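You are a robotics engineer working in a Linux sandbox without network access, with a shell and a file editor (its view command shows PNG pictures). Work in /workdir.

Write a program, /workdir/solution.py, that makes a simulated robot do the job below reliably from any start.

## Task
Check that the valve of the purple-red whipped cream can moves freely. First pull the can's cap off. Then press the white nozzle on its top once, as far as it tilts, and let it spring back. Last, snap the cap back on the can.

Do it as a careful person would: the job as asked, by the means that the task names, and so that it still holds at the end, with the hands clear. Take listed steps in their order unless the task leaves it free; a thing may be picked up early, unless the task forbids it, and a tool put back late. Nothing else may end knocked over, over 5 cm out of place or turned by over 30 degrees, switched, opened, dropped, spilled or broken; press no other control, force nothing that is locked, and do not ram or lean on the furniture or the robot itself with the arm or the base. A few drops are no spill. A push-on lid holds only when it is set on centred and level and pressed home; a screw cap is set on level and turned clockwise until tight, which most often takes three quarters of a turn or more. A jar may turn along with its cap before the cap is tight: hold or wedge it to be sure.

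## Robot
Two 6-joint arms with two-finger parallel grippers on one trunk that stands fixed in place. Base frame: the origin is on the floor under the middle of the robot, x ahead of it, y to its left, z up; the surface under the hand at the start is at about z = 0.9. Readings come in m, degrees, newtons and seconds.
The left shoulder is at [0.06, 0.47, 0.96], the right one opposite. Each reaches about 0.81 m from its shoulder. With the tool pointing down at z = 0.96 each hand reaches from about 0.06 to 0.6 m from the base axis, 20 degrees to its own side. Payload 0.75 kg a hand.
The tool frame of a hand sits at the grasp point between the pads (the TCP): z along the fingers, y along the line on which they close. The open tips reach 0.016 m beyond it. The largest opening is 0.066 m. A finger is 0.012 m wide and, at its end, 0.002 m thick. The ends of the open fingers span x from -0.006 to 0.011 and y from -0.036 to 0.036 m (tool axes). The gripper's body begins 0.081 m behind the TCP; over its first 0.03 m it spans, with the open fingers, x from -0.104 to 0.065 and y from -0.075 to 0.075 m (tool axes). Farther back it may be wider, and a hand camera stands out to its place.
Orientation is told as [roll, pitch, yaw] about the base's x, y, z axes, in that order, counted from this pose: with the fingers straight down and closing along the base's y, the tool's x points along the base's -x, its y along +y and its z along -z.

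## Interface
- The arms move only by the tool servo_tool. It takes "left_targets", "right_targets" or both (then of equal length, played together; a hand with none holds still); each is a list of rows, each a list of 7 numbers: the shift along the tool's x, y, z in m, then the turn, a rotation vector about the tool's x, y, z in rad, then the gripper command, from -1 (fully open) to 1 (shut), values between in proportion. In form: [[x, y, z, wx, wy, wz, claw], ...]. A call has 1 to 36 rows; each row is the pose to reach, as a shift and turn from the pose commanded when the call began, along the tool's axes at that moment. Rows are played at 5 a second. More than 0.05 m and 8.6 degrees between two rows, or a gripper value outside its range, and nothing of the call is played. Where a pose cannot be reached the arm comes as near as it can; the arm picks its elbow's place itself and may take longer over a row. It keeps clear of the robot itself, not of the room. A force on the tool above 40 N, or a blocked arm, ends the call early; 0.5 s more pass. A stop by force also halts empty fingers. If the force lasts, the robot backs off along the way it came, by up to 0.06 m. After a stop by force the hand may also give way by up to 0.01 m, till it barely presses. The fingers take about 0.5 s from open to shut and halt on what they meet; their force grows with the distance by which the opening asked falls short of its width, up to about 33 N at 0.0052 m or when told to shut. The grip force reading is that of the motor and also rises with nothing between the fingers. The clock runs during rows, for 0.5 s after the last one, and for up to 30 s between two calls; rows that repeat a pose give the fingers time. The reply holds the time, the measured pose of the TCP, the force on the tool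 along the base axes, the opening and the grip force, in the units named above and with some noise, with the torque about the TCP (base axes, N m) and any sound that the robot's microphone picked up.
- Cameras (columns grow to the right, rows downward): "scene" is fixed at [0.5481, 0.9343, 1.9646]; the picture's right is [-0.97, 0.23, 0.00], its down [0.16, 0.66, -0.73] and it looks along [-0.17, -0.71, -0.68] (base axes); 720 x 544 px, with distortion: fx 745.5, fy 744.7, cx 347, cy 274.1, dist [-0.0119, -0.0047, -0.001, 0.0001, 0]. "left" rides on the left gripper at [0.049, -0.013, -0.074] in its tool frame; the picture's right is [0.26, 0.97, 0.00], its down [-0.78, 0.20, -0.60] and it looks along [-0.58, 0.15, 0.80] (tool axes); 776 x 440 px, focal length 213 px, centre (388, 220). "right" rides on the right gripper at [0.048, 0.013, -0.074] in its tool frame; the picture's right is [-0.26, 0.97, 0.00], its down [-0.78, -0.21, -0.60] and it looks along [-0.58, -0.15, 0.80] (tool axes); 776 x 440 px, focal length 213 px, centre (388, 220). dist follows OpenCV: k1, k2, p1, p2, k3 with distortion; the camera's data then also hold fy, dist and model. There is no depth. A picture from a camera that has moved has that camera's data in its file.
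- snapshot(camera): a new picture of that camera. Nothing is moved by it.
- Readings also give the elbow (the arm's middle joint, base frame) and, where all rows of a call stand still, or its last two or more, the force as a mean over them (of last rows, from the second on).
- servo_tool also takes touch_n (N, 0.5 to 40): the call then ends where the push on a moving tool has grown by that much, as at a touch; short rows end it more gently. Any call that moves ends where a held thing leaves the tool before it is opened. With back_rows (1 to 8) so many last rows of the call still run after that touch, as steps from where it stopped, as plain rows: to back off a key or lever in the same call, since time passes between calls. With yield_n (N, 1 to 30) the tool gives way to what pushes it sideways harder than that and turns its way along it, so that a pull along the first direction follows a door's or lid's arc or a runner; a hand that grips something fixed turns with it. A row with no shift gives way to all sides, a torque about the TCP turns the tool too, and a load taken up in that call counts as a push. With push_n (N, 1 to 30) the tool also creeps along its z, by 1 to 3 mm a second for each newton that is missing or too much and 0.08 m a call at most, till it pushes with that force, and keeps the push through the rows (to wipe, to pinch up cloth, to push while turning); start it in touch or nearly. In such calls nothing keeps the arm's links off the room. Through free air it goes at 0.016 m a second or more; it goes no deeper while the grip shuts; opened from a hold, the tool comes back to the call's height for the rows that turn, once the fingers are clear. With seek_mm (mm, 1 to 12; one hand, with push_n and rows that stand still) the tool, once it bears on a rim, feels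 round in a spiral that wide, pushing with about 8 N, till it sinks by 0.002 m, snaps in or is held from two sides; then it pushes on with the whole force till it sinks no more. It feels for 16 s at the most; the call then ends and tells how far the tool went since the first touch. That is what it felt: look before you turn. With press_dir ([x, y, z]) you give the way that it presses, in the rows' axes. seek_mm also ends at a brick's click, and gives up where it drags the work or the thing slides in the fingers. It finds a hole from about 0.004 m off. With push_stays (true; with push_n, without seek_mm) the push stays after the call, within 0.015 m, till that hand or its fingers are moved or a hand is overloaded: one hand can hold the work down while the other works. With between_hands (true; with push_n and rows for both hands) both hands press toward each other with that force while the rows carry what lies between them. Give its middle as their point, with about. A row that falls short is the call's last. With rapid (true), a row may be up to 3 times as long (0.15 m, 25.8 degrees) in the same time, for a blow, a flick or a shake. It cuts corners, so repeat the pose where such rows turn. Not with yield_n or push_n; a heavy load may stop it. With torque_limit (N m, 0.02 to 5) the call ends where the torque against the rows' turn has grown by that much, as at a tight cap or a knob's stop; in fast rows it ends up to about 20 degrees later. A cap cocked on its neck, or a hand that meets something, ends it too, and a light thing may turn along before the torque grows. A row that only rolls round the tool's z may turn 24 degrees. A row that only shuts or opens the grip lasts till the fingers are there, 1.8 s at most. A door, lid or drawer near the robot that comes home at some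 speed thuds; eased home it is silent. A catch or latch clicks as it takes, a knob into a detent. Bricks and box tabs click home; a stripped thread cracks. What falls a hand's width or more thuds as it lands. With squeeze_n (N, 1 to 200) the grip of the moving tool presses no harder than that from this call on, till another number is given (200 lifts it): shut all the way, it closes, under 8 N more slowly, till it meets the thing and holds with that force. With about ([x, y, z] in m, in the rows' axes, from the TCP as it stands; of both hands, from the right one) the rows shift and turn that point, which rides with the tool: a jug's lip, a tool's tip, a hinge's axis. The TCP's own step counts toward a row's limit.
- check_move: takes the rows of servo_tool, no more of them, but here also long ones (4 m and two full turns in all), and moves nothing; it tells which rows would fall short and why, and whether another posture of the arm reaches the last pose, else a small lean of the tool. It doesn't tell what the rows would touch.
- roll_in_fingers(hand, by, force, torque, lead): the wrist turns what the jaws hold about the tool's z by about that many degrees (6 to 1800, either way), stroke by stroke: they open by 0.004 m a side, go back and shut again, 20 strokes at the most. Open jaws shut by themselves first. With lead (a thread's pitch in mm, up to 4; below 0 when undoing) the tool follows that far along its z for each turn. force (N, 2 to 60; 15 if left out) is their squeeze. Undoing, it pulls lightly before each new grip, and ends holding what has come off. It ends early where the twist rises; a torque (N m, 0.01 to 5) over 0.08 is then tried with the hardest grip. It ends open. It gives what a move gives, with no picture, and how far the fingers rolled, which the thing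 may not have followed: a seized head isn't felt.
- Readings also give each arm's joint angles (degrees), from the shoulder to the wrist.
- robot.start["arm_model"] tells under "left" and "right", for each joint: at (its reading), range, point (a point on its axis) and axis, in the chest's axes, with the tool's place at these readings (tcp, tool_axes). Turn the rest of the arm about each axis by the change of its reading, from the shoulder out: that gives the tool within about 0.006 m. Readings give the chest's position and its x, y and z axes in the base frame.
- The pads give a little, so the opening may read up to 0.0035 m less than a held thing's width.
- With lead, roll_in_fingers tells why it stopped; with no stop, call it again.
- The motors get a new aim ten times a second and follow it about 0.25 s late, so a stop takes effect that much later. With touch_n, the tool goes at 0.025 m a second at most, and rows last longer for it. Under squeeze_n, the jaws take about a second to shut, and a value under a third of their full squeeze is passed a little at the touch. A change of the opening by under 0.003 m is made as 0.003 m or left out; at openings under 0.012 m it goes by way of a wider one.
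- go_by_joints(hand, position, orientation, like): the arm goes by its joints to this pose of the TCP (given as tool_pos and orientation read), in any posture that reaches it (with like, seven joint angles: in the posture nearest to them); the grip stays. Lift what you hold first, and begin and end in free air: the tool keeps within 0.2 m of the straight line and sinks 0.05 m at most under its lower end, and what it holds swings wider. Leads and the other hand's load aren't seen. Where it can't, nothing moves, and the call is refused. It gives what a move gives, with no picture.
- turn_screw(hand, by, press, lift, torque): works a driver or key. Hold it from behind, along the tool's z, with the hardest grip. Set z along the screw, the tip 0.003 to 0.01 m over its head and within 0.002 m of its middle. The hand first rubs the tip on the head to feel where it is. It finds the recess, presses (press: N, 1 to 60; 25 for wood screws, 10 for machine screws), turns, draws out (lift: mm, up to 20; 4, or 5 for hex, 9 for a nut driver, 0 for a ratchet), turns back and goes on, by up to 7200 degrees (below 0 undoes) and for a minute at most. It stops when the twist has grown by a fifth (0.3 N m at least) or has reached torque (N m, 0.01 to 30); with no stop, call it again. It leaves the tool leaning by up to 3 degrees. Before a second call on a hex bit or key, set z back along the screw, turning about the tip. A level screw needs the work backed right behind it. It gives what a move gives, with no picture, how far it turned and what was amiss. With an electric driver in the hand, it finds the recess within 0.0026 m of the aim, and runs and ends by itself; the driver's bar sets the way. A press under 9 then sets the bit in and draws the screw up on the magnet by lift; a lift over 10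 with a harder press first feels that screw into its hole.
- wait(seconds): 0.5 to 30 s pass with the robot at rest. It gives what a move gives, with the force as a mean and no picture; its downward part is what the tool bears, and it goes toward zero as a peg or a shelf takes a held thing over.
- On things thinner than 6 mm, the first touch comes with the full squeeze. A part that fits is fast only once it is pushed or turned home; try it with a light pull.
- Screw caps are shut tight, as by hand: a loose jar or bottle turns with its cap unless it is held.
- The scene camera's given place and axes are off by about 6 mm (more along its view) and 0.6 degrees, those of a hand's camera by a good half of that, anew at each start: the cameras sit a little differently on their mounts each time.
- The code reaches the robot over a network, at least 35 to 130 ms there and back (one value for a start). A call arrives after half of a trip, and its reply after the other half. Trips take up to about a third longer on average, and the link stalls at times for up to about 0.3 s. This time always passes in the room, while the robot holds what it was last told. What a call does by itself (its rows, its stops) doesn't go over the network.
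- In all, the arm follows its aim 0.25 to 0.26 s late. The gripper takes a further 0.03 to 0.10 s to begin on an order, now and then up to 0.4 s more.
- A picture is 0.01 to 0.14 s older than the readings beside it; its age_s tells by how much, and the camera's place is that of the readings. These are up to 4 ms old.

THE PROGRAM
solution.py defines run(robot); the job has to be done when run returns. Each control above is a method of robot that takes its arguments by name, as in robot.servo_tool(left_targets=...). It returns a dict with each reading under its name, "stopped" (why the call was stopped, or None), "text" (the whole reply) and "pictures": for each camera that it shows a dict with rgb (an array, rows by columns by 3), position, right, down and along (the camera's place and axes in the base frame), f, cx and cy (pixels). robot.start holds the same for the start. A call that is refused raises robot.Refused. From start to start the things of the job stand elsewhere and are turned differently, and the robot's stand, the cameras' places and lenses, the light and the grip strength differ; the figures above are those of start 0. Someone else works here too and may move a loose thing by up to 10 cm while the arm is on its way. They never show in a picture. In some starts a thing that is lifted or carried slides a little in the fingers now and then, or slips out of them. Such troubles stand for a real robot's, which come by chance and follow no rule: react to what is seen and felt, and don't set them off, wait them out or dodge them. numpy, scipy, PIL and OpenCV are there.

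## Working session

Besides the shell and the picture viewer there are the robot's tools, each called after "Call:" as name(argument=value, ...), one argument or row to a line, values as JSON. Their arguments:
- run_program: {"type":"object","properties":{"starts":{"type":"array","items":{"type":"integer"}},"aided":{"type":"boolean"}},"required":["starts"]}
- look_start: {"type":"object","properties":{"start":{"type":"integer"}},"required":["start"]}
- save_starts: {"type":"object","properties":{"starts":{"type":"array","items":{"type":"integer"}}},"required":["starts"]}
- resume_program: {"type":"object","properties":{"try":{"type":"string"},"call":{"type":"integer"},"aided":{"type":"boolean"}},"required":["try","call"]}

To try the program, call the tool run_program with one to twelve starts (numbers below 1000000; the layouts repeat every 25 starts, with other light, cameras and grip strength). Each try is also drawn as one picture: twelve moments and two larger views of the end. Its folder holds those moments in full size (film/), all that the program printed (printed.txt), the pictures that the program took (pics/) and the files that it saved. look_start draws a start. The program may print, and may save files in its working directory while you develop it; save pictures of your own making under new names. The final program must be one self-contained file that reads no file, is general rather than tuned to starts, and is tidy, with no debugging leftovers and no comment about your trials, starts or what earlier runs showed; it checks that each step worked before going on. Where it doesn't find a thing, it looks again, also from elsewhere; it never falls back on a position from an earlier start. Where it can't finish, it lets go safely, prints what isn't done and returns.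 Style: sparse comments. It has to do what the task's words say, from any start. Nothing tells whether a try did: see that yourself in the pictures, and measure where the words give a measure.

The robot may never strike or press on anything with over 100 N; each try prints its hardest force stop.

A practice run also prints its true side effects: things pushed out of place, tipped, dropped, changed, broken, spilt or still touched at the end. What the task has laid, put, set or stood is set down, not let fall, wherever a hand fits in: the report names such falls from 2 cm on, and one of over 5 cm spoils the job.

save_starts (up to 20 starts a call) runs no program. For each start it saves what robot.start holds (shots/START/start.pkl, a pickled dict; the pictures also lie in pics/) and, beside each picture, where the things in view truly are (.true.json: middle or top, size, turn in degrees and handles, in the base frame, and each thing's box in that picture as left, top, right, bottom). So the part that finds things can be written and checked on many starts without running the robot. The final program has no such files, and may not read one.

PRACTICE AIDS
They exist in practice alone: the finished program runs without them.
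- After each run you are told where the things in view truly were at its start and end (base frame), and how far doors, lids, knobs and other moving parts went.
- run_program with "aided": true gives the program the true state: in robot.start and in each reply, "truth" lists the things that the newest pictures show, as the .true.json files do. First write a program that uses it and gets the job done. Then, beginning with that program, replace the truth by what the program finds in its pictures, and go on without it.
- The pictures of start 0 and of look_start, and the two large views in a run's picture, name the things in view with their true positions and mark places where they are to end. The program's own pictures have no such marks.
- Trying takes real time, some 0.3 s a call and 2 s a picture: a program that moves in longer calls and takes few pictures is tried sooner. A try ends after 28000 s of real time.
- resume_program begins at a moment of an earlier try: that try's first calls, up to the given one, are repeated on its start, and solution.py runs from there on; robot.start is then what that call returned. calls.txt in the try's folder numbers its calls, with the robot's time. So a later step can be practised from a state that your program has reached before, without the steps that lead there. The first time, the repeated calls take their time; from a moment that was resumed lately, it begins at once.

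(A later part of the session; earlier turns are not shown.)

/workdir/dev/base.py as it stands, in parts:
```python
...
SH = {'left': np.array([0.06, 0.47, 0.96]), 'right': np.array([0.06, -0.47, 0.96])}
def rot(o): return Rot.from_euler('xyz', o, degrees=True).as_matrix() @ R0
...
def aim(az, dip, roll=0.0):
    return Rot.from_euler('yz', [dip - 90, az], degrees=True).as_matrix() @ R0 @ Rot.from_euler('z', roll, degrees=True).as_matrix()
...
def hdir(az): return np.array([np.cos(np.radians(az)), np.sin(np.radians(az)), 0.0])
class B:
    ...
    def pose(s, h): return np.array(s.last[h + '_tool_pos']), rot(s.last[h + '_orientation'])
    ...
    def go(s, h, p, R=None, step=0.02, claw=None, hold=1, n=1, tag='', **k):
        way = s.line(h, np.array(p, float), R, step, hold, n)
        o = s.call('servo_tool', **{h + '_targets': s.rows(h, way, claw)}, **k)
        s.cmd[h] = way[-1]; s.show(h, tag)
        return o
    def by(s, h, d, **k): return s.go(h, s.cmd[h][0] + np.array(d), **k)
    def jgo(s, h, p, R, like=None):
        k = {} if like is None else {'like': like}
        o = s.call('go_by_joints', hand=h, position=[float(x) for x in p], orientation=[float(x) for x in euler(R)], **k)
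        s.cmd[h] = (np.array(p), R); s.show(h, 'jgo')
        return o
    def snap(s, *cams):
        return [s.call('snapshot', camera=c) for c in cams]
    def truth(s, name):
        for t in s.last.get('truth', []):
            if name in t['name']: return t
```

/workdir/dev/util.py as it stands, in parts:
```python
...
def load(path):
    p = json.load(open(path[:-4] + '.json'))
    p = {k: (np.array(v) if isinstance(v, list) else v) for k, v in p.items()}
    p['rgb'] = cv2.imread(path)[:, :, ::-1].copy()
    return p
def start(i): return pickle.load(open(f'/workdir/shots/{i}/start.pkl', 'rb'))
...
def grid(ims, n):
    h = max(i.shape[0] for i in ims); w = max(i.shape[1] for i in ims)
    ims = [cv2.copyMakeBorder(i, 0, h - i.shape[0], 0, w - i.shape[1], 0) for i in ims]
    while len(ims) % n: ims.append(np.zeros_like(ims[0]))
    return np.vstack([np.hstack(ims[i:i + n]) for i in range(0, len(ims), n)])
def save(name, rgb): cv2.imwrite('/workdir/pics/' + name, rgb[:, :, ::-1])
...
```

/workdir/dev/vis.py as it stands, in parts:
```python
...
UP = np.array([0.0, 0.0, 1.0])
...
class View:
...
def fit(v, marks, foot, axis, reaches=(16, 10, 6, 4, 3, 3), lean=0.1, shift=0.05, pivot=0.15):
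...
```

View /workdir/pics/o.png

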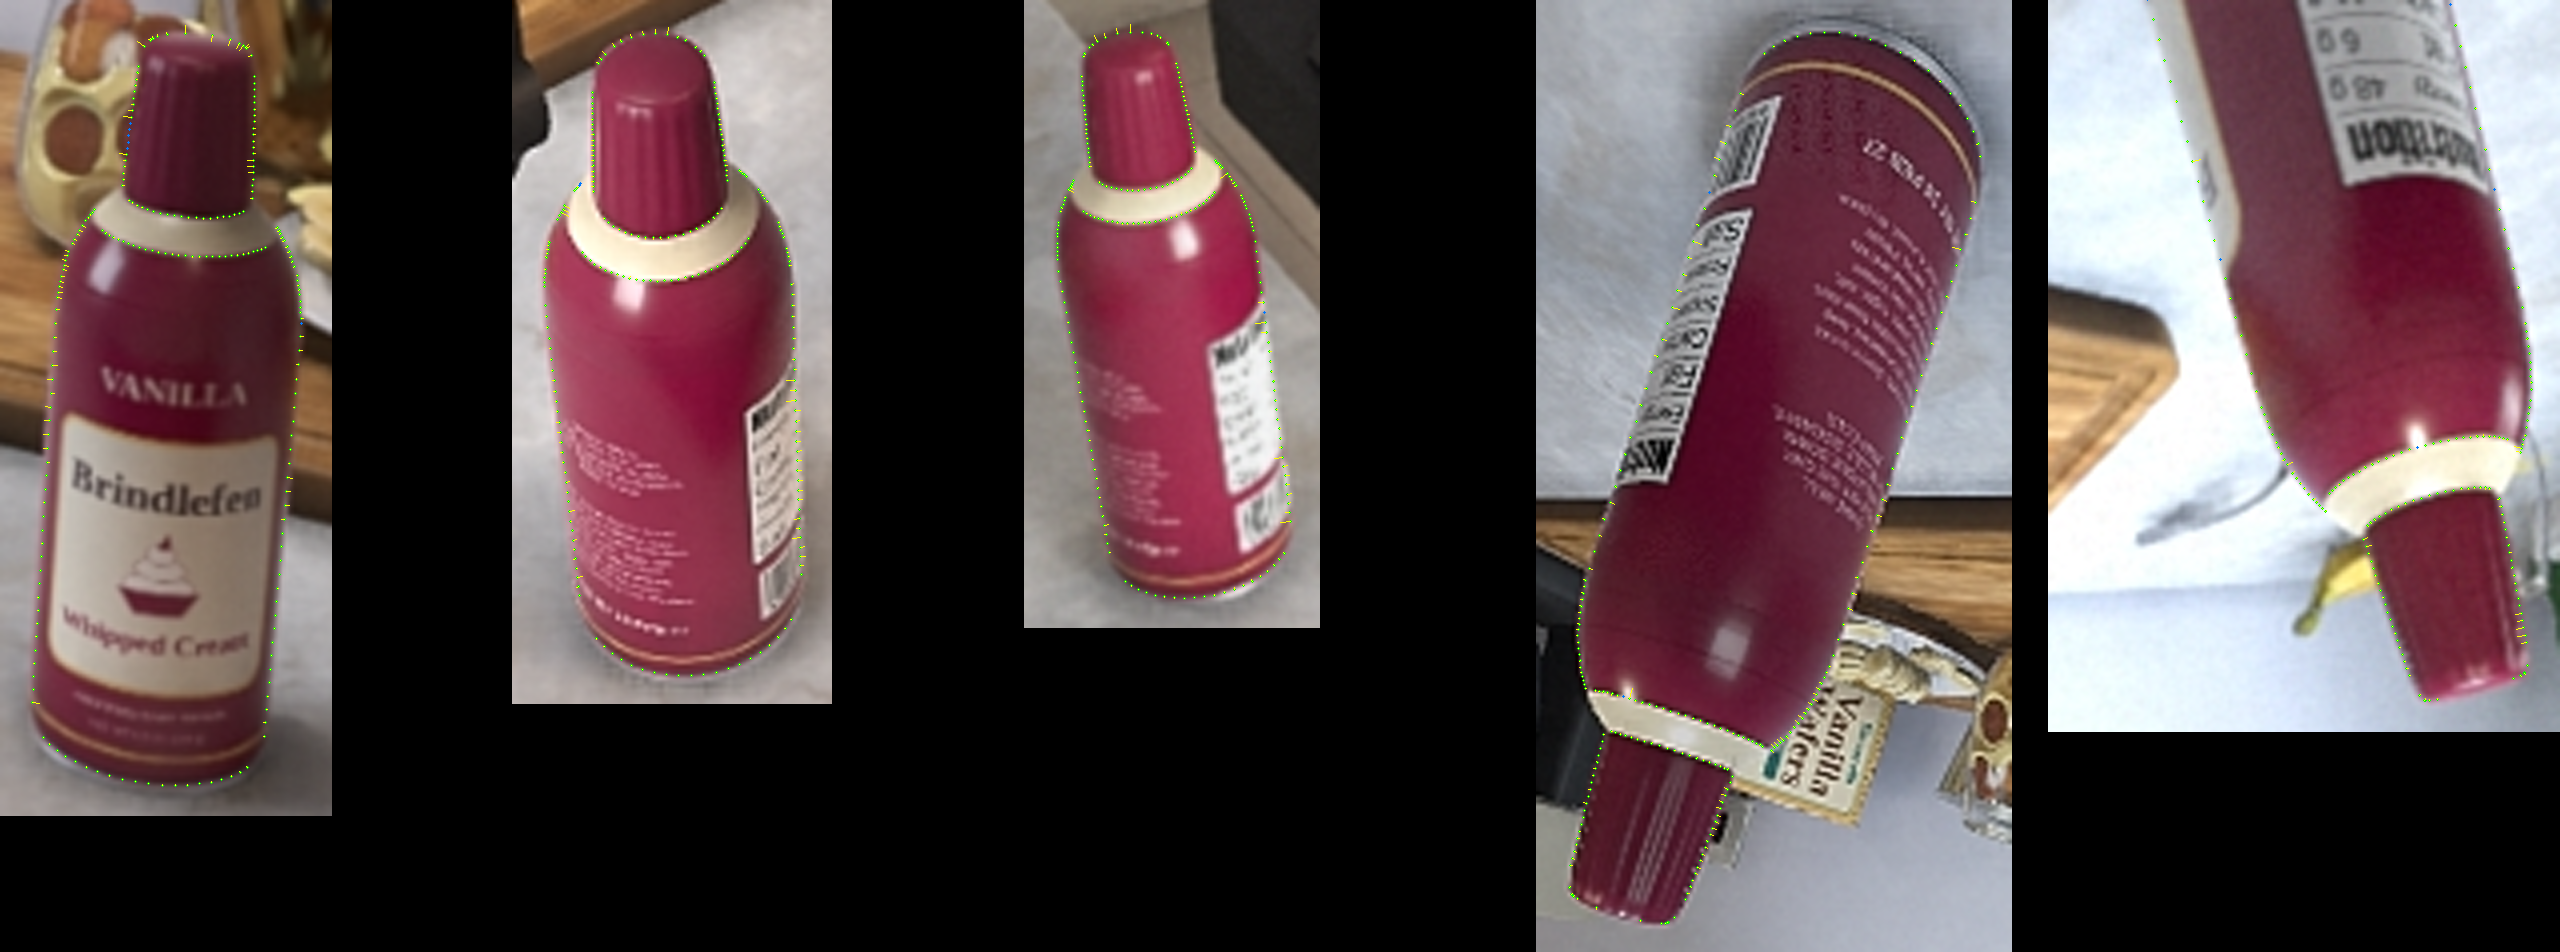

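```bash
cd /workdir; python3 - <<'EOF'
import re
s=open('dev/vis.py').read()
s=re.sub(r"BODY = .*","BODY = np.array([(32.5, 4.5), (32.5, 130), (31.6, 138), (30.1, 145), (27.1, 152), (24.4, 156.5)]) / 1000",s)
s=re.sub(r"CAP = .*","CAP = np.array([(17.2, 0), (15.1, 36), (14.1, 40.2), (12.8, 42), (6, 42.5), (0.5, 42.7)]) / 1000",s)
open('dev/vis.py','w').write(s)
EOF
cat > dev/ex.py <<'EOF'
def see(b, h, est, marks=None, first=False):
    v = View(b.snap(h)[0]['pictures'][h]); marks = marks or can_marks
    foot, axis = est
    if first:
        foot, axis, q, sd = fit(v, marks, foot, axis, reaches=(30, 24, 16, 10, 6), lean=0.005)
    foot, axis, q, sd = fit(v, marks, foot, axis, reaches=(8, 6, 4, 3, 3, 3), lean=0.05)
    p, R = b.pose(h)
    print('   see', h, 'neck', foot + axis * 0.165, 'lean', np.degrees(axis[:2]), 'q', round(q, 2), 'tcp in can', (p - foot) @ axis, 'neck in tool', R.T @ (foot + axis * 0.165 - p) * 1000)
    return foot, axis
def level(axis):
    return Rot.from_rotvec(np.cross(UP, axis)).as_matrix()
def reach(b, h, p, R, n=2, **k):
    for i in range(n):
        pm, Rm = b.pose(h); pc, Rc = b.cmd[h]
        b.go(h, pc + p - pm, R @ Rm.T @ Rc, **k)
EOF
cat > dev/e2.py <<'EOF'
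def run(robot):
    b = B(robot)
    c = np.array(b.truth('cream can')['centre']); c[2] = 0.9
    AZ = {}; est = {}
    DIP = {'left': 25, 'right': 30}
    for h, z in (('left', 1.06), ('right', 1.09)):
        d = c - SH[h]; az = AZ[h] = np.degrees(np.arctan2(d[1], d[0]))
        p = c - hdir(az) * 0.13; p[2] = z + 0.03
        b.jgo(h, p, aim(az, DIP[h]))
    for h in SH:
        est[h] = see(b, h, (c, UP), first=True)
    for claw in (-0.3, 0.4, 1.0, -1.0):
        for h in SH:
            b.by(h, [0, 0, 0], claw=claw, hold=2)
            if claw > -1: b.snap(h)
    h = 'left'
    for back, z in ((0.09, 0.163), (0.06, 0.163), (0.03, 0.163), (0.0, 0.163), (0, 0.157)):
        foot, axis = est[h]; L = level(axis)
        reach(b, h, foot + L @ (UP * z - hdir(AZ[h]) * back), L @ aim(AZ[h], DIP[h]), tag='approach', step=0.008)
        est[h] = see(b, h, est[h])
    est['right'] = see(b, 'right', est['right'])
    b.snap('scene')
    b.by(h, [0, 0, 0], claw=1, hold=4, tag='shut')
    est[h] = see(b, h, est[h])
    est['right'] = see(b, 'right', est['right'])
    b.snap('scene')
    print(b.truth('cream can'))
EOF
cat dev/base.py dev/vis.py dev/ex.py dev/e2.py > solution.py
```

```text
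(no output)
```

Call:
run_program(
  starts=[13],
  aided=true,
)

```text
start 13: the program ran to its end; ended at 35 s after 39 calls; force stops 0; side effects: none; picture: runs/004_start13/film.png
truly, at the start (base frame, m): whipped cream can middle [0.42, -0.001, 0.984], turned 59.0 degrees; can cap middle [0.42, -0.001, 1.088], turned 59.0 degrees; stand mixer beater middle [0.67, -0.66, 1.031], turned to 0.0 degrees (shut 0.0, open 180.0); mixer bowl middle [0.67, -0.678, 1.016], turned -90.0 degrees
truly, at the end (base frame, m): whipped cream can middle [0.42, -0.001, 0.984], turned 59.0 degrees; can cap middle [0.42, -0.001, 1.088], turned 59.0 degrees; stemless glass middle [0.67, 0.34, 0.96], turned -92.0 degrees; banana slice middle [0.685, -0.248, 0.937], turned 74.0 degrees; serving spoon middle [0.756, 0.201, 0.913], turned -6.0 degrees; banana slice middle [0.697, -0.219, 0.934], turned -38.0 degrees; glass of banana pudding middle [0.765, -0.077, 0.98], turned -92.0 degrees; banana slice middle [0.717, -0.198, 0.931], turned -120.0 degrees; banana slice middle [0.716, -0.246, 0.931], turned 46.0 degrees
truly, parts that move: stand mixer beater turns from 0 (shut) to 180 (open) degrees: 0 at the start, 0 to 0 on the way, 0 at the end
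F=[-6.0, 4.6, -4.8] op=0.0659 gf=0.0 q=[54.2, -9.4, 0.0, 126.3, -143.2, 6.1, 139.8] stop=None
approach     l t=26.7 p=[0.3434 0.1    1.058 ] lag=[-0.8521  2.709  -7.176 ] adr=[-50.1  22.3   5.3] cmd=[-50.3  21.7   5.2] F=[-7.1, 6.9, -1.8] op=0.0659 gf=0.0 q=[54.2, -8.9, 0.0, 125.0, -133.7, 5.3, 130.1] stop=None
   see left neck [0.3632 0.0729 1.054 ] lean [-5.0411 -1.0686] q 0.21 tcp in can 0.17017562227264083 neck in tool [-9.2272 -1.3909 32.4892]
approach     l t=28.6 p=[0.3619 0.0723 1.0516] lag=[-2.34    2.0826 -7.6299] adr=[-50.8  22.9   5.1] cmd=[-50.8  22.1   5. ] F=[-9.5, 8.2, -1.2] op=0.0659 gf=0.1 q=[54.0, -2.5, 0.0, 118.8, -139.1, 4.5, 135.3] stop=None
approach     l t=29.6 p=[0.3633 0.0723 1.0523] lag=[-2.4279  1.4562 -7.3839] adr=[-50.9  22.9   5.1] cmd=[-50.6  21.9   5. ] F=[-10.0, 7.1, -1.9] op=0.0659 gf=0.0 q=[53.8, -2.4, 0.0, 118.6, -140.1, 4.3, 136.2] stop=None
   see left neck [0.3617 0.0761 1.0568] lean [-3.0204  1.4344] q 0.14 tcp in can 0.16035045929213643 neck in tool [-2.4704  1.3549 -5.3994]
approach     l t=30.9 p=[0.3631 0.0734 1.051 ] lag=[-1.4264 -1.0366 -5.1741] adr=[-51.7  22.    3.6] cmd=[-51.6  21.1   1.6] F=[1.3, -4.8, 6.3] op=0.0659 gf=0.0 q=[53.1, -2.4, 0.0, 119.4, -164.9, 5.1, 161.8] stop=None
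approach     l t=32.0 p=[0.3637 0.0761 1.0477] lag=[ 0.1752 -0.8294 -6.2644] adr=[-51.6  22.3   5.9] cmd=[-51.8  21.1  -0.4] F=[-12.5, -15.4, 6.6] op=0.0659 gf=0.1 q=[52.8, -2.5, 0.0, 120.0, -167.4, 5.4, 162.0] stop=stopped in row 2 (left hand): the arm was blocked; the commanded pose is now the measured one
   see left neck [0.3791 0.0459 1.0637] lean [-3.7262 -1.3302] q 0.16 tcp in can 0.1493624805094002 neck in tool [-27.9089  -3.7971  24.6782]
   see right neck [ 0.4273 -0.0017  1.0453] lean [-2.9331 -2.9658] q 0.75 tcp in can 0.24296376600692943 neck in tool [-10.4603  -5.8289 150.2539]
shut         l t=34.4 p=[0.3641 0.0768 1.047 ] lag=[ 0.5752 -0.1294 -6.9644] adr=[-51.4  22.5   5.9] cmd=[-51.8  21.1  -0.4] F=[-9.0, -1.0, -1.9] op=0.0 gf=23.0 q=[52.8, -2.4, 0.0, 120.0, -166.5, 5.2, 161.1] stop=None
   see left neck [0.3652 0.0738 1.0546] lean [-6.1367 -1.0753] q 0.24 tcp in can 0.15750809965544194 neck in tool [-8.2672 -0.1523 -0.0476]
   see right neck [ 0.4271 -0.0019  1.0454] lean [-3.0503 -3.1063] q 0.74 tcp in can 0.24343384092301043 neck in tool [-10.2247  -5.5996 150.0206]
{'name': 'whipped cream can', 'centre': [0.42, -0.001, 0.984], 'size': [0.066, 0.066, 0.168], 'yaw': 59.0, 'tilt': 0, 'foot_top_z': [0.9, 1.067]}
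```

```bash
cd /workdir; cut -c1-250 runs/004_start13/printed.txt | head -30; ls runs/004_start13/pics; cd dev; python3 -c "
from util import *
fs=sorted(glob.glob('/workdir/runs/004_start13/pics/*left.png'))
save('o.png',grid([load(f)['rgb'] for f in fs[1:9]],2))"
```

```text
jgo          l t=3.0 p=[0.342  0.0996 1.0755] lag=[  0.9441  -2.6852 -14.5   ] adr=[-52.8  27.    0.2] cmd=[-52.6  25.    0. ] F=[7.7, -11.8, 2.3] op=0.0659 gf=0.0 q=[52.7, -10.4, 0.0, 119.8, 0.3, 7.7, -0.5] stop=None
jgo          r t=5.5 p=[ 0.3421 -0.1056  1.1174] lag=[ 1.2561 -1.4772 -2.6   ] adr=[52.4 30.7  0.1] cmd=[52.5 30.   0. ] F=[-0.5, -1.1, 5.3] op=0.0659 gf=0.0 q=[52.2, -12.6, 0.0, 111.5, 0.5, 21.9, -0.6] stop=None
   see left neck [ 0.4121 -0.0136  1.0732] lean [-5.7848 -1.5811] q 0.89 tcp in can 0.1710847333168869 neck in tool [-58.5054 -12.6628 119.4821]
   see right neck [ 0.4269 -0.0018  1.0449] lean [-2.4531 -2.4306] q 0.75 tcp in can 0.2453987033058123 neck in tool [ -6.0614  -3.9069 152.202 ]
             l t=7.3 p=[0.3417 0.1    1.0755] lag=[  0.6441  -2.2852 -14.5   ] adr=[-53.1  26.9  -0.3] cmd=[-52.6  25.    0. ] F=[4.2, -6.8, -0.9] op=0.0429 gf=0.1 q=[52.5, -10.5, 0.0, 119.9, 3.1, 7.4, -3.1] stop=None
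             r t=8.9 p=[ 0.3416 -0.1052  1.1165] lag=[ 0.7561 -1.0772 -3.5   ] adr=[52.4 30.8 -0.2] cmd=[52.5 30.   0. ] F=[0.1, -2.6, 0.9] op=0.0429 gf=0.0 q=[52.3, -12.5, 0.0, 111.6, -0.1, 21.8, -0.1] stop=None
             l t=10.3 p=[0.3433 0.1016 1.0756] lag=[  2.2441  -0.6852 -14.4   ] adr=[-52.2  26.9   0.2] cmd=[-52.6  25.    0. ] F=[6.8, -7.4, 1.9] op=0.02 gf=0.1 q=[52.6, -10.5, 0.0, 120.0, -2.5, 7.5, 2.4] stop=None
             r t=11.8 p=[ 0.3414 -0.1049  1.116 ] lag=[ 0.5561 -0.7772 -4.    ] adr=[52.4 30.9 -0.1] cmd=[52.5 30.   0. ] F=[-0.5, -0.6, 3.9] op=0.02 gf=0.0 q=[52.4, -12.5, 0.0, 111.6, 0.0, 21.9, -0.2] stop=None
             l t=13.2 p=[0.3418 0.1006 1.076 ] lag=[  0.7441  -1.6852 -14.    ] adr=[-52.8  26.7  -0.2] cmd=[-52.6  25.    0. ] F=[3.0, -5.9, -1.4] op=0.0 gf=25.7 q=[52.6, -10.6, 0.0, 120.0, 1.2, 7.3, -1.2] stop=None
             r t=14.7 p=[ 0.3416 -0.1047  1.1158] lag=[ 0.7561 -0.5772 -4.2   ] adr=[52.4 30.6  0. ] cmd=[52.5 30.   0. ] F=[3.1, 0.5, 5.4] op=0.0 gf=25.9 q=[52.4, -12.5, 0.0, 111.8, -0.1, 21.4, 0.0] stop=None
             l t=16.4 p=[0.3414 0.1005 1.076 ] lag=[  0.3441  -1.7852 -14.    ] adr=[-53.   26.7  -0.3] cmd=[-52.6  25.    0. ] F=[5.0, -7.9, 2.7] op=0.0659 gf=0.0 q=[52.6, -10.6, 0.0, 120.1, 2.5, 7.3, -2.4] stop=None
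             r t=17.9 p=[ 0.341  -0.1052  1.1145] lag=[ 0.1561 -1.0772 -5.5   ] adr=[52.1 30.9 -0.3] cmd=[52.5 30.   0. ] F=[-2.0, -5.2, -1.6] op=0.0659 gf=0.0 q=[52.5, -12.5, 0.0, 111.8, -0.8, 21.6, 0.6] stop=None
approach     l t=20.1 p=[0.3564 0.0617 1.0738] lag=[-1.2101  2.1326 -7.9411] adr=[-50.1  22.    6. ] cmd=[-50.   20.9   6.2] F=[-5.5, 10.3, 1.1] op=0.0659 gf=0.1 q=[56.3, -3.2, 0.0, 115.6, -92.4, 5.7, 88.7] stop=None
approach     l t=21.1 p=[0.3577 0.0579 1.0671] lag=[-1.3644  2.0504 -8.4822] adr=[-50.1  22.6   6.3] cmd=[-50.1  21.5   6.3] F=[-4.5, 10.3, 2.5] op=0.0659 gf=0.0 q=[56.4, -2.0, 0.0, 115.2, -94.2, 5.9, 90.3] stop=None
   see left neck [0.3716 0.0529 1.0595] lean [-5.6846  0.5221] q 0.23 tcp in can 0.17396396205740747 neck in tool [ 2.9143  7.1723 14.6836]
approach     l t=23.4 p=[0.3366 0.0952 1.0479] lag=[ -0.3473  -3.2692 -14.0746] adr=[-51.1  22.1   4.5] cmd=[-50.7  20.    4.4] F=[6.9, -11.6, 0.7] op=0.0659 gf=0.1 q=[55.2, -8.0, 0.0, 126.4, -148.6, 7.2, 145.8] stop=None
approach     l t=24.4 p=[0.3359 0.1005 1.0539] lag=[ -0.0302  -3.2888 -13.6669] adr=[-50.9  21.    4.7] cmd=[-50.5  19.    4.4] F=[7.8, -11.5, 0.4] op=0.0659 gf=0.0 q=[54.9, -9.4, 0.0, 127.2, -151.0, 7.7, 147.9] stop=None
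   see left neck [0.3604 0.0745 1.0566] lean [-5.1115 -1.2658] q 0.18 tcp in can 0.16388338977426334 neck in tool [-15.0781   3.8804  32.3301]
approach     l t=25.7 p=[0.3407 0.1027 1.0556] lag=[ -1.7912   1.0601 -11.6215] adr=[-50.2  21.9   5. ] cmd=[-50.   20.8   5. ] F=[-6.0, 4.6, -4.8] op=0.0659 gf=0.0 q=[54.2, -9.4, 0.0, 126.3, -143.2, 6.1, 139.8] stop=None
approach     l t=26.7 p=[0.3434 0.1    1.058 ] lag=[-0.8521  2.709  -7.176 ] adr=[-50.1  22.3   5.3] cmd=[-50.3  21.7   5.2] F=[-7.1, 6.9, -1.8] op=0.0659 gf=0.0 q=[54.2, -8.9, 0.0, 125.0, -133.7, 5.3, 130.1] stop=None
   see left neck [0.3632 0.0729 1.054 ] lean [-5.0411 -1.0686] q 0.21 tcp in can 0.17017562227264083 neck in tool [-9.2272 -1.3909 32.4892]
approach     l t=28.6 p=[0.3619 0.0723 1.0516] lag=[-2.34    2.0826 -7.6299] adr=[-50.8  22.9   5.1] cmd=[-50.8  22.1   5. ] F=[-9.5, 8.2, -1.2] op=0.0659 gf=0.1 q=[54.0, -2.5, 0.0, 118.8, -139.1, 4.5, 135.3] stop=None
approach     l t=29.6 p=[0.3633 0.0723 1.0523] lag=[-2.4279  1.4562 -7.3839] adr=[-50.9  22.9   5.1] cmd=[-50.6  21.9   5. ] F=[-10.0, 7.1, -1.9] op=0.0659 gf=0.0 q=[53.8, -2.4, 0.0, 118.6, -140.1, 4.3, 136.2] stop=None
   see left neck [0.3617 0.0761 1.0568] lean [-3.0204  1.4344] q 0.14 tcp in can 0.16035045929213643 neck in tool [-2.4704  1.3549 -5.3994]
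approach     l t=30.9 p=[0.3631 0.0734 1.051 ] lag=[-1.4264 -1.0366 -5.1741] adr=[-51.7  22.    3.6] cmd=[-51.6  21.1   1.6] F=[1.3, -4.8, 6.3] op=0.0659 gf=0.0 q=[53.1, -2.4, 0.0, 119.4, -164.9, 5.1, 161.8] stop=None
approach     l t=32.0 p=[0.3637 0.0761 1.0477] lag=[ 0.1752 -0.8294 -6.2644] adr=[-51.6  22.3   5.9] cmd=[-51.8  21.1  -0.4] F=[-12.5, -15.4, 6.6] op=0.0659 gf=0.1 q=[52.8, -2.5, 0.0, 120.0, -167.4, 5.4, 162.0] stop=stopped in row 2 (left hand): the 
   see left neck [0.3791 0.0459 1.0637] lean [-3.7262 -1.3302] q 0.16 tcp in can 0.1493624805094002 neck in tool [-27.9089  -3.7971  24.6782]
   see right neck [ 0.4273 -0.0017  1.0453] lean [-2.9331 -2.9658] q 0.75 tcp in can 0.24296376600692943 neck in tool [-10.4603  -5.8289 150.2539]
shut         l t=34.4 p=[0.3641 0.0768 1.047 ] lag=[ 0.5752 -0.1294 -6.9644] adr=[-51.4  22.5   5.9] cmd=[-51.8  21.1  -0.4] F=[-9.0, -1.0, -1.9] op=0.0 gf=23.0 q=[52.8, -2.4, 0.0, 120.0, -166.5, 5.2, 161.1] stop=None
   see left neck [0.3652 0.0738 1.0546] lean [-6.1367 -1.0753] q 0.24 tcp in can 0.15750809965544194 neck in tool [-8.2672 -0.1523 -0.0476]
000_left.json
000_left.png
000_right.json
000_right.png
000_scene.json
000_scene.png
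004_left.json
004_left.png
005_right.json
005_right.png
007_left.json
007_left.png
009_right.json
009_right.png
011_left.json
011_left.png
014_right.json
014_right.png
016_left.json
016_left.png
018_right.json
018_right.png
024_left.json
024_left.png
028_left.json
028_left.png
031_left.json
031_left.png
035_left.json
035_left.png
038_left.json
038_left.png
039_right.json
039_right.png
040_scene.json
040_scene.png
042_left.json
042_left.png
043_right.json
043_right.png
044_scene.json
044_scene.png
```

View /workdir/pics/o.png

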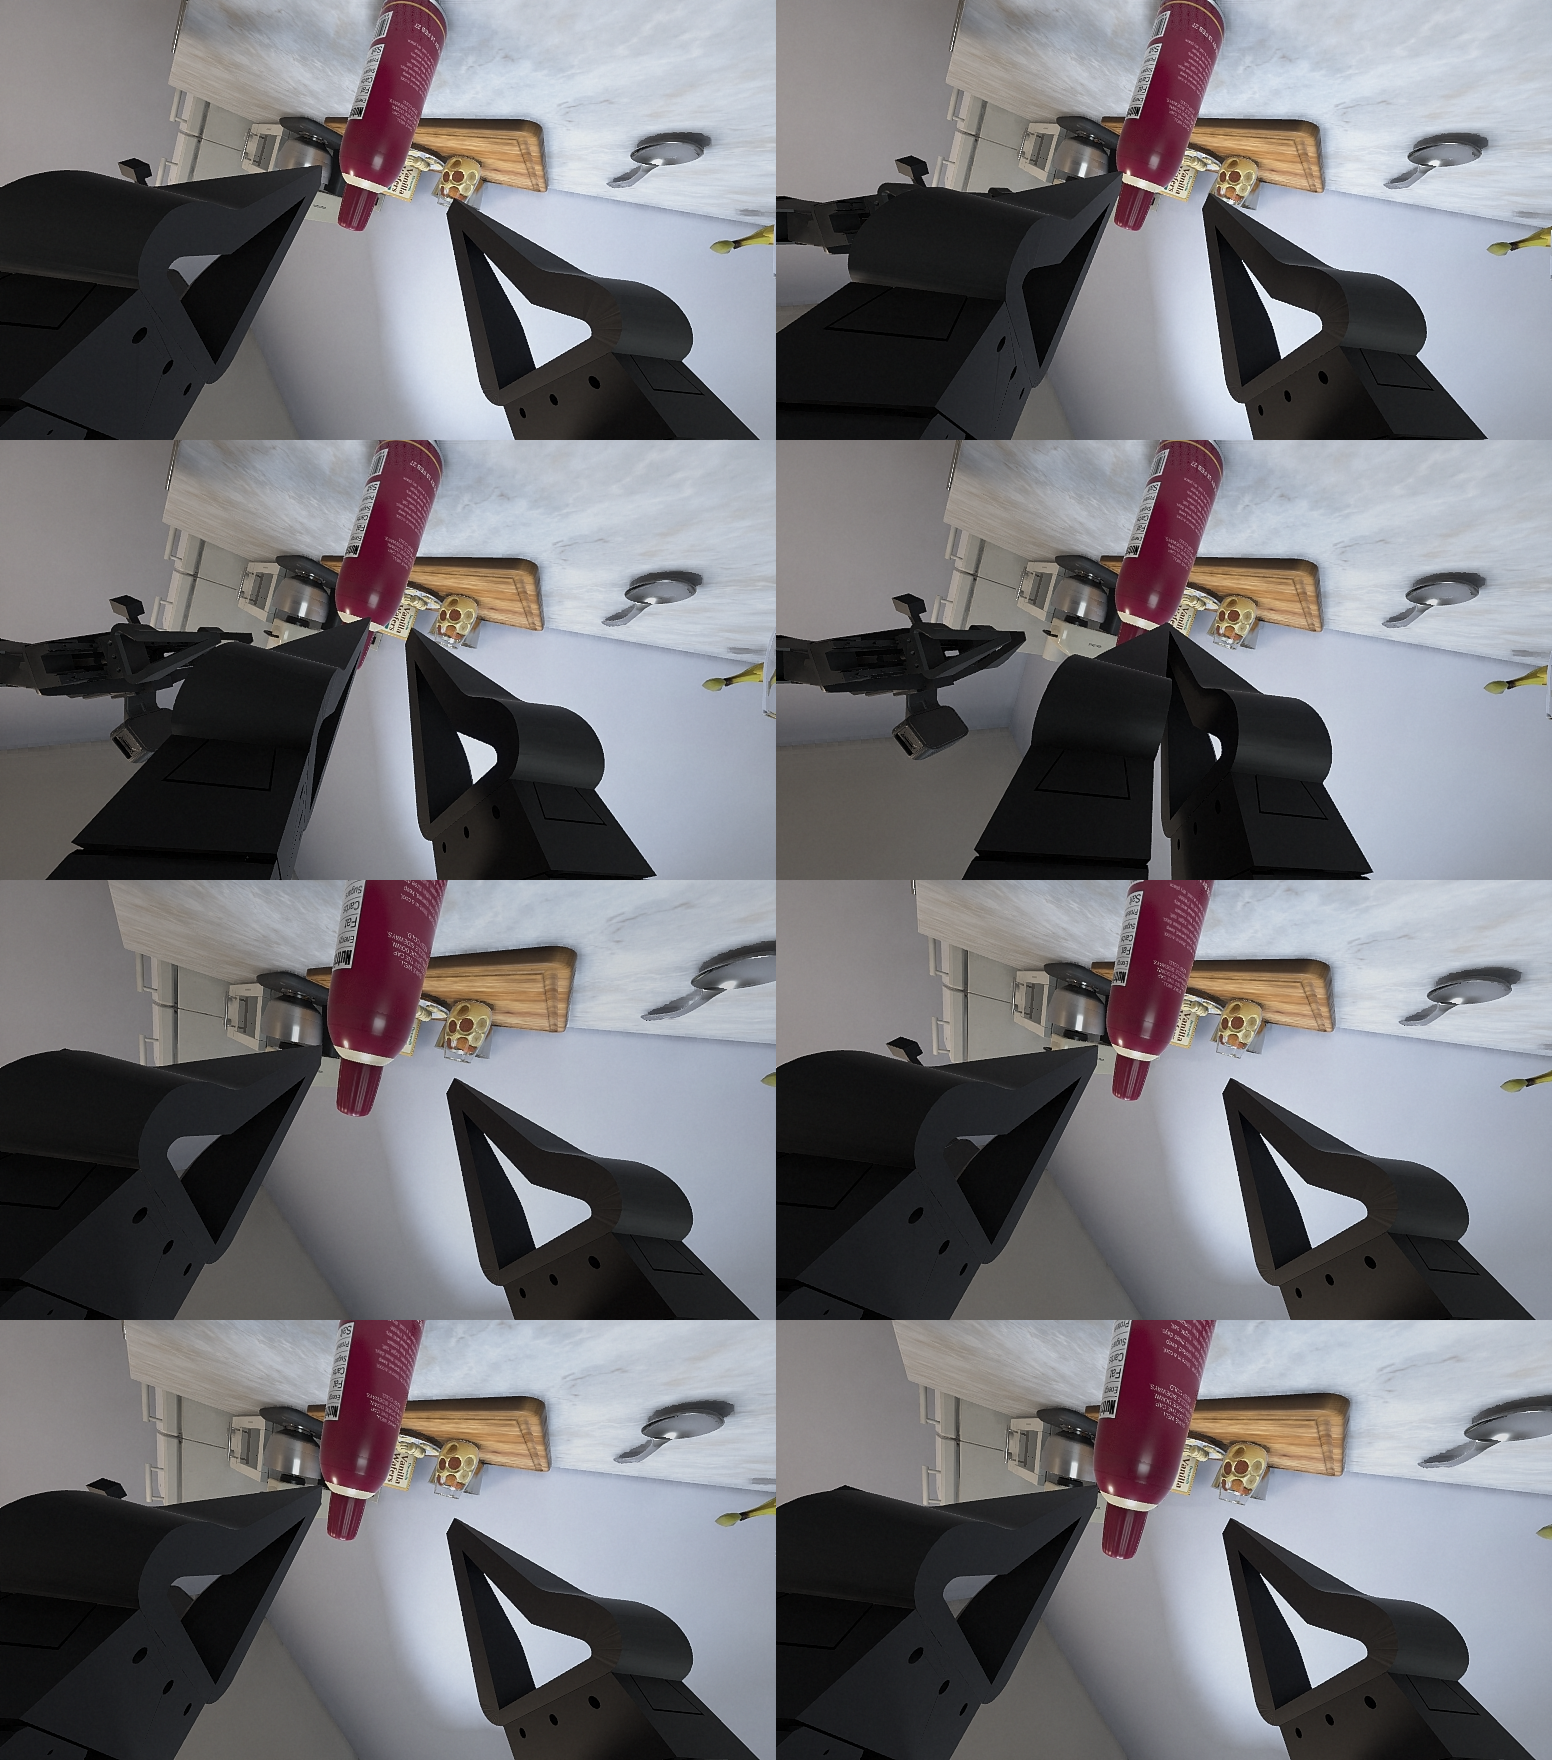

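```bash
cd /workdir/dev; cat > kin.py <<'EOF'
import numpy as np
from scipy.spatial.transform import Rotation as Rot
class Kin:
    USED = [0, 1, 3, 4, 5, 6]
    def __init__(s, start, h):
        m = start['arm_model'][h]
        C = np.array(start['chest axes']).T
        s.at = np.radians(m['at'])[s.USED]; s.range = np.radians(m['range'])[s.USED]
        s.point = np.array(m['point'])[s.USED] @ C.T + start['chest position']
        s.axis = np.array(m['axis'])[s.USED] @ C.T; s.axis /= np.linalg.norm(s.axis, axis=1)[:, None]
        s.tcp = C @ m['tcp'] + start['chest position']
        s.R = Rot.from_matrix(C @ np.array(m['tool_axes']).T).as_matrix()
    def fk(s, q):
        R = np.eye(3); t = np.zeros(3); pts = []; axs = []
        for a, p, T in zip(s.axis, s.point, Rot.from_rotvec(s.axis * (q - s.at)[:, None]).as_matrix()):
            pts.append(R @ p + t); axs.append(R @ a)
            t = t + R @ (p - T @ p); R = R @ T
        p = R @ s.tcp + t; axs = np.array(axs)
        return p, R @ s.R, np.vstack([np.cross(axs, p - np.array(pts)).T, axs.T])
    def ik(s, p, R, q):
        for _ in range(60):
            p1, R1, J = s.fk(q)
            e = np.r_[p - p1, Rot.from_matrix(R @ R1.T).as_rotvec()]
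            if np.abs(e).max() < 1e-6: return q
            d = np.linalg.solve(J.T @ J + 1e-6 * np.eye(6), J.T @ e)
            q = np.clip(q + d * min(1, 0.3 / np.abs(d).max()), *s.range.T)
        return None
EOF
cat > t4.py <<'EOF'
from util import *; from kin import *; from base import *
st=start(13)
log=pickle.load(open('/workdir/runs/003_start13/log.pkl','rb'))
h='right'; K=Kin(st,h)
cmd=None
for name,k,o,_ in log:
    if name=='go_by_joints' and k['hand']==h: cmd=(np.array(k['position']),rot(k['orientation']))
    elif name=='servo_tool':
        r=k[h+'_targets'][-1]; cmd=(cmd[0]+cmd[1]@r[:3],cmd[1]@Rot.from_rotvec(r[3:6]).as_matrix())
    else: continue
    q=np.radians(o[h+'_joint angles'])[K.USED]
    p,R,J=K.fk(q)
    qm=K.ik(np.array(o[h+'_tool_pos']),rot(o[h+'_orientation']),q); qc=K.ik(*cmd,q)
    tau=J.T@np.r_[o[h+'_wrist_force'],o[h+'_ft_torque']]
    print(((p-o[h+'_tool_pos'])*1000).round(1),np.degrees(qm).round(2),'lag',np.degrees(qc-qm).round(2),'tau',tau.round(2))
EOF
python3 t4.py
```

```text
[ 0.1  0.  -0.9] [ 52.11 -12.95 109.8    0.67  23.89  -0.71] lag [ 0.37 -0.09  0.07 -0.67 -0.68  0.66] tau [-0.07 -2.52 -2.27 -0.09 -0.58 -0.07]
[ 0.4 -0.1  0.2] [ 52.25 -12.71 111.52   0.88  21.84  -0.95] lag [ 0.24 -0.06  0.02 -0.88 -0.56  0.89] tau [-0.37 -2.65 -2.85 -0.01 -0.84  0.04]
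[ 0.2 -0.  -0.5] [ 52.22 -12.45 111.58   1.41  21.73  -1.56] lag [-0.05 -0.09 -0.26 -0.66 -0.46  0.64] tau [ 0.77 -1.4  -0.17  0.07  0.3  -0.04]
[ 0.1 -0.  -0.3] [ 51.93 -12.22 111.49   2.12  21.8   -2.32] lag [-0.07 -0.09 -0.39 -0.63 -0.52  0.56] tau [ 0.59 -0.55  1.19  0.01  0.8  -0.06]
[-0.3 -0.   0.1] [ 51.74 -11.97 111.51   2.29  21.72  -2.57] lag [-0.19 -0.11 -0.64 -0.06 -0.45 -0.03] tau [ 0.5   0.59  3.71 -0.01  1.94 -0.06]
[-0.4  0.   0.2] [ 51.7  -11.94 111.44   2.33  21.76  -2.68] lag [ 0.16 -0.37 -0.35 -0.83 -0.49  0.92] tau [-0.29 -0.53 -0.01  0.01  0.32  0.04]
[-0.4  0.1  0.4] [ 51.85 -11.94 111.48   1.8   21.72  -2.01] lag [ 0.32 -0.61 -0.16 -1.05 -0.44  1.1 ] tau [-0.64 -0.95 -1.65 -0.05 -0.54  0.03]
[-0.  -0.1  0.6] [ 52.09 -11.96 111.54   1.22  21.67  -1.4 ] lag [ 0.4  -0.82  0.01 -1.21 -0.4   1.34] tau [-0.44 -0.49 -1.9  -0.02 -0.94  0.03]
[-0.   0.1  0. ] [ 52.49 -12.02 111.66   0.32  21.61  -0.3 ] lag [ 0.31 -0.99  0.11 -1.07 -0.32  1.11] tau [-1.25 -0.59 -3.01 -0.15 -1.49  0.04]
[0.2 0.  0.2] [ 52.94 -12.01 112.01  -1.21  21.64   1.41] lag [ 0.18 -1.23 -0.03 -0.3  -0.35  0.26] tau [-0.56 -0.39 -3.55 -0.02 -1.6   0.08]
[0.2 0.1 0.1] [ 53.33 -12.01 112.29  -2.19  21.58   2.43] lag [ 0.11 -1.44 -0.09 -0.08 -0.27  0.12] tau [-0.82  0.54 -3.22 -0.08 -1.69  0.06]
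[ 0.4 -0.2 -0.2] [ 53.23 -12.03 112.31  -1.23  21.57   1.37] lag [-0.11 -1.2  -0.32 -0.28 -0.27  0.3 ] tau [ 0.41  1.45 -0.25 -0.01 -0.31 -0.06]
[-0.2  0.2 -0.5] [ 53.09 -12.04 112.28  -1.14  21.61   1.27] lag [-0.29 -0.97 -0.51  0.39 -0.33 -0.47] tau [ 0.34  1.47  0.99 -0.04  0.36 -0.09]
[-0.1  0.4 -0.6] [ 52.59 -12.09 112.31   0.02  21.53  -0.08] lag [-0.1  -0.69 -0.76 -0.02 -0.25  0.02] tau [0.52 1.24 2.17 0.09 1.12 0.  ]
[-0.2  0.4 -0.6] [ 52.55 -12.07 112.08  -0.18  21.54   0.09] lag [ 0.17 -0.41 -0.82 -0.39 -0.27  0.51] tau [-0.62  1.2   3.78  0.01  1.9   0.08]
[ 0.   0.3 -0.3] [ 52.78 -12.07 111.94  -0.94  21.48   0.97] lag [ 0.18 -0.1  -0.98 -0.2  -0.21  0.27] tau [-0.87  0.39  3.77 -0.07  2.12  0.05]
[ 0.2  0.  -0.3] [ 53.02 -11.85 111.53  -1.49  21.48   1.6 ] lag [ 0.18 -0.03 -0.86 -0.21 -0.21  0.29] tau [-0.89  0.3   3.82 -0.07  2.04  0.04]
[ 0.1 -0.1 -0.5] [ 53.03 -11.82 111.46  -1.48  21.52   1.65] lag [-0.07 -0.35 -0.5   0.34 -0.25 -0.4 ] tau [ 0.2  -0.21  0.9  -0.04  0.66 -0.06]
[ 0.1 -0.1 -0.4] [ 52.84 -11.82 111.48  -0.58  21.49   0.61] lag [-0.12 -0.66 -0.22  0.01 -0.22 -0.01] tau [ 0.7  -0.52 -1.66  0.01 -0.64 -0.1 ]
[ 0.1  0.1 -0.2] [ 52.59 -11.84 111.63   0.29  21.45  -0.32] lag [-0.11 -0.94 -0.09 -0.28 -0.18  0.27] tau [ 0.6  -0.8  -2.9   0.05 -1.22 -0.04]
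[-0.   0.1 -0.7] [ 52.37 -11.85 111.84   0.79  21.56  -0.9 ] lag [-0.13 -1.22 -0.01 -0.21 -0.27  0.18] tau [ 1.14 -0.07 -3.27  0.12 -1.65 -0.06]
[ 0.1  0.1 -0.7] [ 52.09 -11.87 112.05   1.4   21.57  -1.67] lag [-0.1  -1.51  0.07 -0.23 -0.27  0.28] tau [ 0.7   0.74 -3.49  0.09 -1.95 -0.02]
[ 0.1 -0.1  0.5] [ 51.97 -12.08 112.43   1.5   21.5   -1.73] lag [-0.22 -1.59 -0.03  0.26 -0.18 -0.33] tau [ 1.22  0.46 -3.69  0.11 -1.92 -0.09]
[-0.  -0.1 -0.4] [ 51.91 -12.1  112.45   1.59  21.5   -1.9 ] lag [ 0.09 -1.27 -0.33 -0.42 -0.2   0.51] tau [-0.5   0.83 -1.61 -0.03 -0.92  0.03]
[ 0.2 -0.   0.2] [ 52.06 -12.1  112.42   0.73  21.53  -0.96] lag [ 0.18 -0.97 -0.59 -0.15 -0.24  0.24] tau [-0.63  1.34  1.42  0.    0.61  0.1 ]
[ 0.2  0.1 -0.2] [ 52.28 -12.16 112.46   0.51  21.45  -0.64] lag [ 0.21 -0.62 -0.91 -0.5  -0.17  0.58] tau [-0.85  1.25  3.37 -0.1   1.73  0.03]
[ 0.3 -0.1  0.3] [ 52.35 -12.1  112.12   0.1   21.52  -0.17] lag [ 0.13 -0.73 -0.91 -0.09  0.14  0.11] tau [-0.38  2.25  4.04 -0.06  1.55  0.01]
[ 0.4 -0.2 -0.4] [ 52.38 -12.11 111.71   0.04  22.05  -0.1 ] lag [ 0.11 -0.78 -0.82 -0.04  0.    0.04] tau [-0.33  2.01  3.57 -0.08  1.34 -0.02]
[-0.   0.4 -0.2] [ 52.41 -12.15 111.47  -0.02  22.32  -0.03] lag [ 0.08 -0.79 -0.93  0.03  0.12 -0.03] tau [-0.34  1.98  3.75 -0.05  1.45  0.  ]
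[ 0.2  0.1 -0.5] [ 52.39 -12.16 111.49   0.24  22.22  -0.34] lag [ 0.1  -0.72 -0.61 -0.24 -0.17  0.28] tau [-1.16  1.06  0.81 -0.12  0.35  0.06]
[ 0.   0.2 -0.8] [ 52.4  -12.17 111.43   0.22  21.98  -0.31] lag [ 0.08 -0.67 -0.22 -0.22 -0.32  0.25] tau [-0.33 -1.1  -2.95  0.01 -1.12  0.05]
[ 0.1  0.4 -0.3] [ 52.33 -12.16 111.58   0.62  21.73  -0.77] lag [ 0.16 -0.61 -0.04 -0.62 -0.45  0.72] tau [-0.62 -1.09 -2.96 -0.05 -1.13  0.05]
[ 0.1  0.2 -0. ] [ 52.36 -12.15 111.98   0.57  21.22  -0.7 ] lag [ 0.13 -0.56 -0.11 -0.56 -0.33  0.65] tau [-0.83 -2.04 -3.66 -0.07 -1.39  0.05]
[0.2 0.1 0.1] [ 52.37 -12.12 112.22   0.53  20.95  -0.67] lag [ 0.11 -0.54 -0.02 -0.53 -0.45  0.61] tau [-0.72 -1.07 -2.68 -0.05 -1.02  0.05]
[0.3 0.1 0.3] [ 52.39 -12.12 112.46   0.5   20.41  -0.63] lag [ 0.09 -0.47  0.07 -0.5  -0.3   0.57] tau [-0.08 -1.74 -2.78 -0.05 -0.95 -0.04]
[ 0.1  0.1 -0.4] [ 52.37 -12.15 112.5    0.56  20.4   -0.7 ] lag [ 0.12 -0.51 -0.3  -0.56  0.1   0.64] tau [-0.96 -0.85 -1.43 -0.08 -0.77  0.05]
[ 0.3 -0.1 -0.5] [ 52.45 -12.14 112.48   0.11  20.91  -0.18] lag [ 0.04 -0.57 -0.6  -0.11 -0.03  0.12] tau [-0.12  1.38  2.68 -0.13  1.01 -0.1 ]
[ 0.3 -0.1 -0.4] [ 52.45 -12.15 112.4    0.11  21.29  -0.18] lag [ 0.04 -0.63 -0.86 -0.11 -0.01  0.13] tau [-0.07  2.16  3.86 -0.1   1.47 -0.08]
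```

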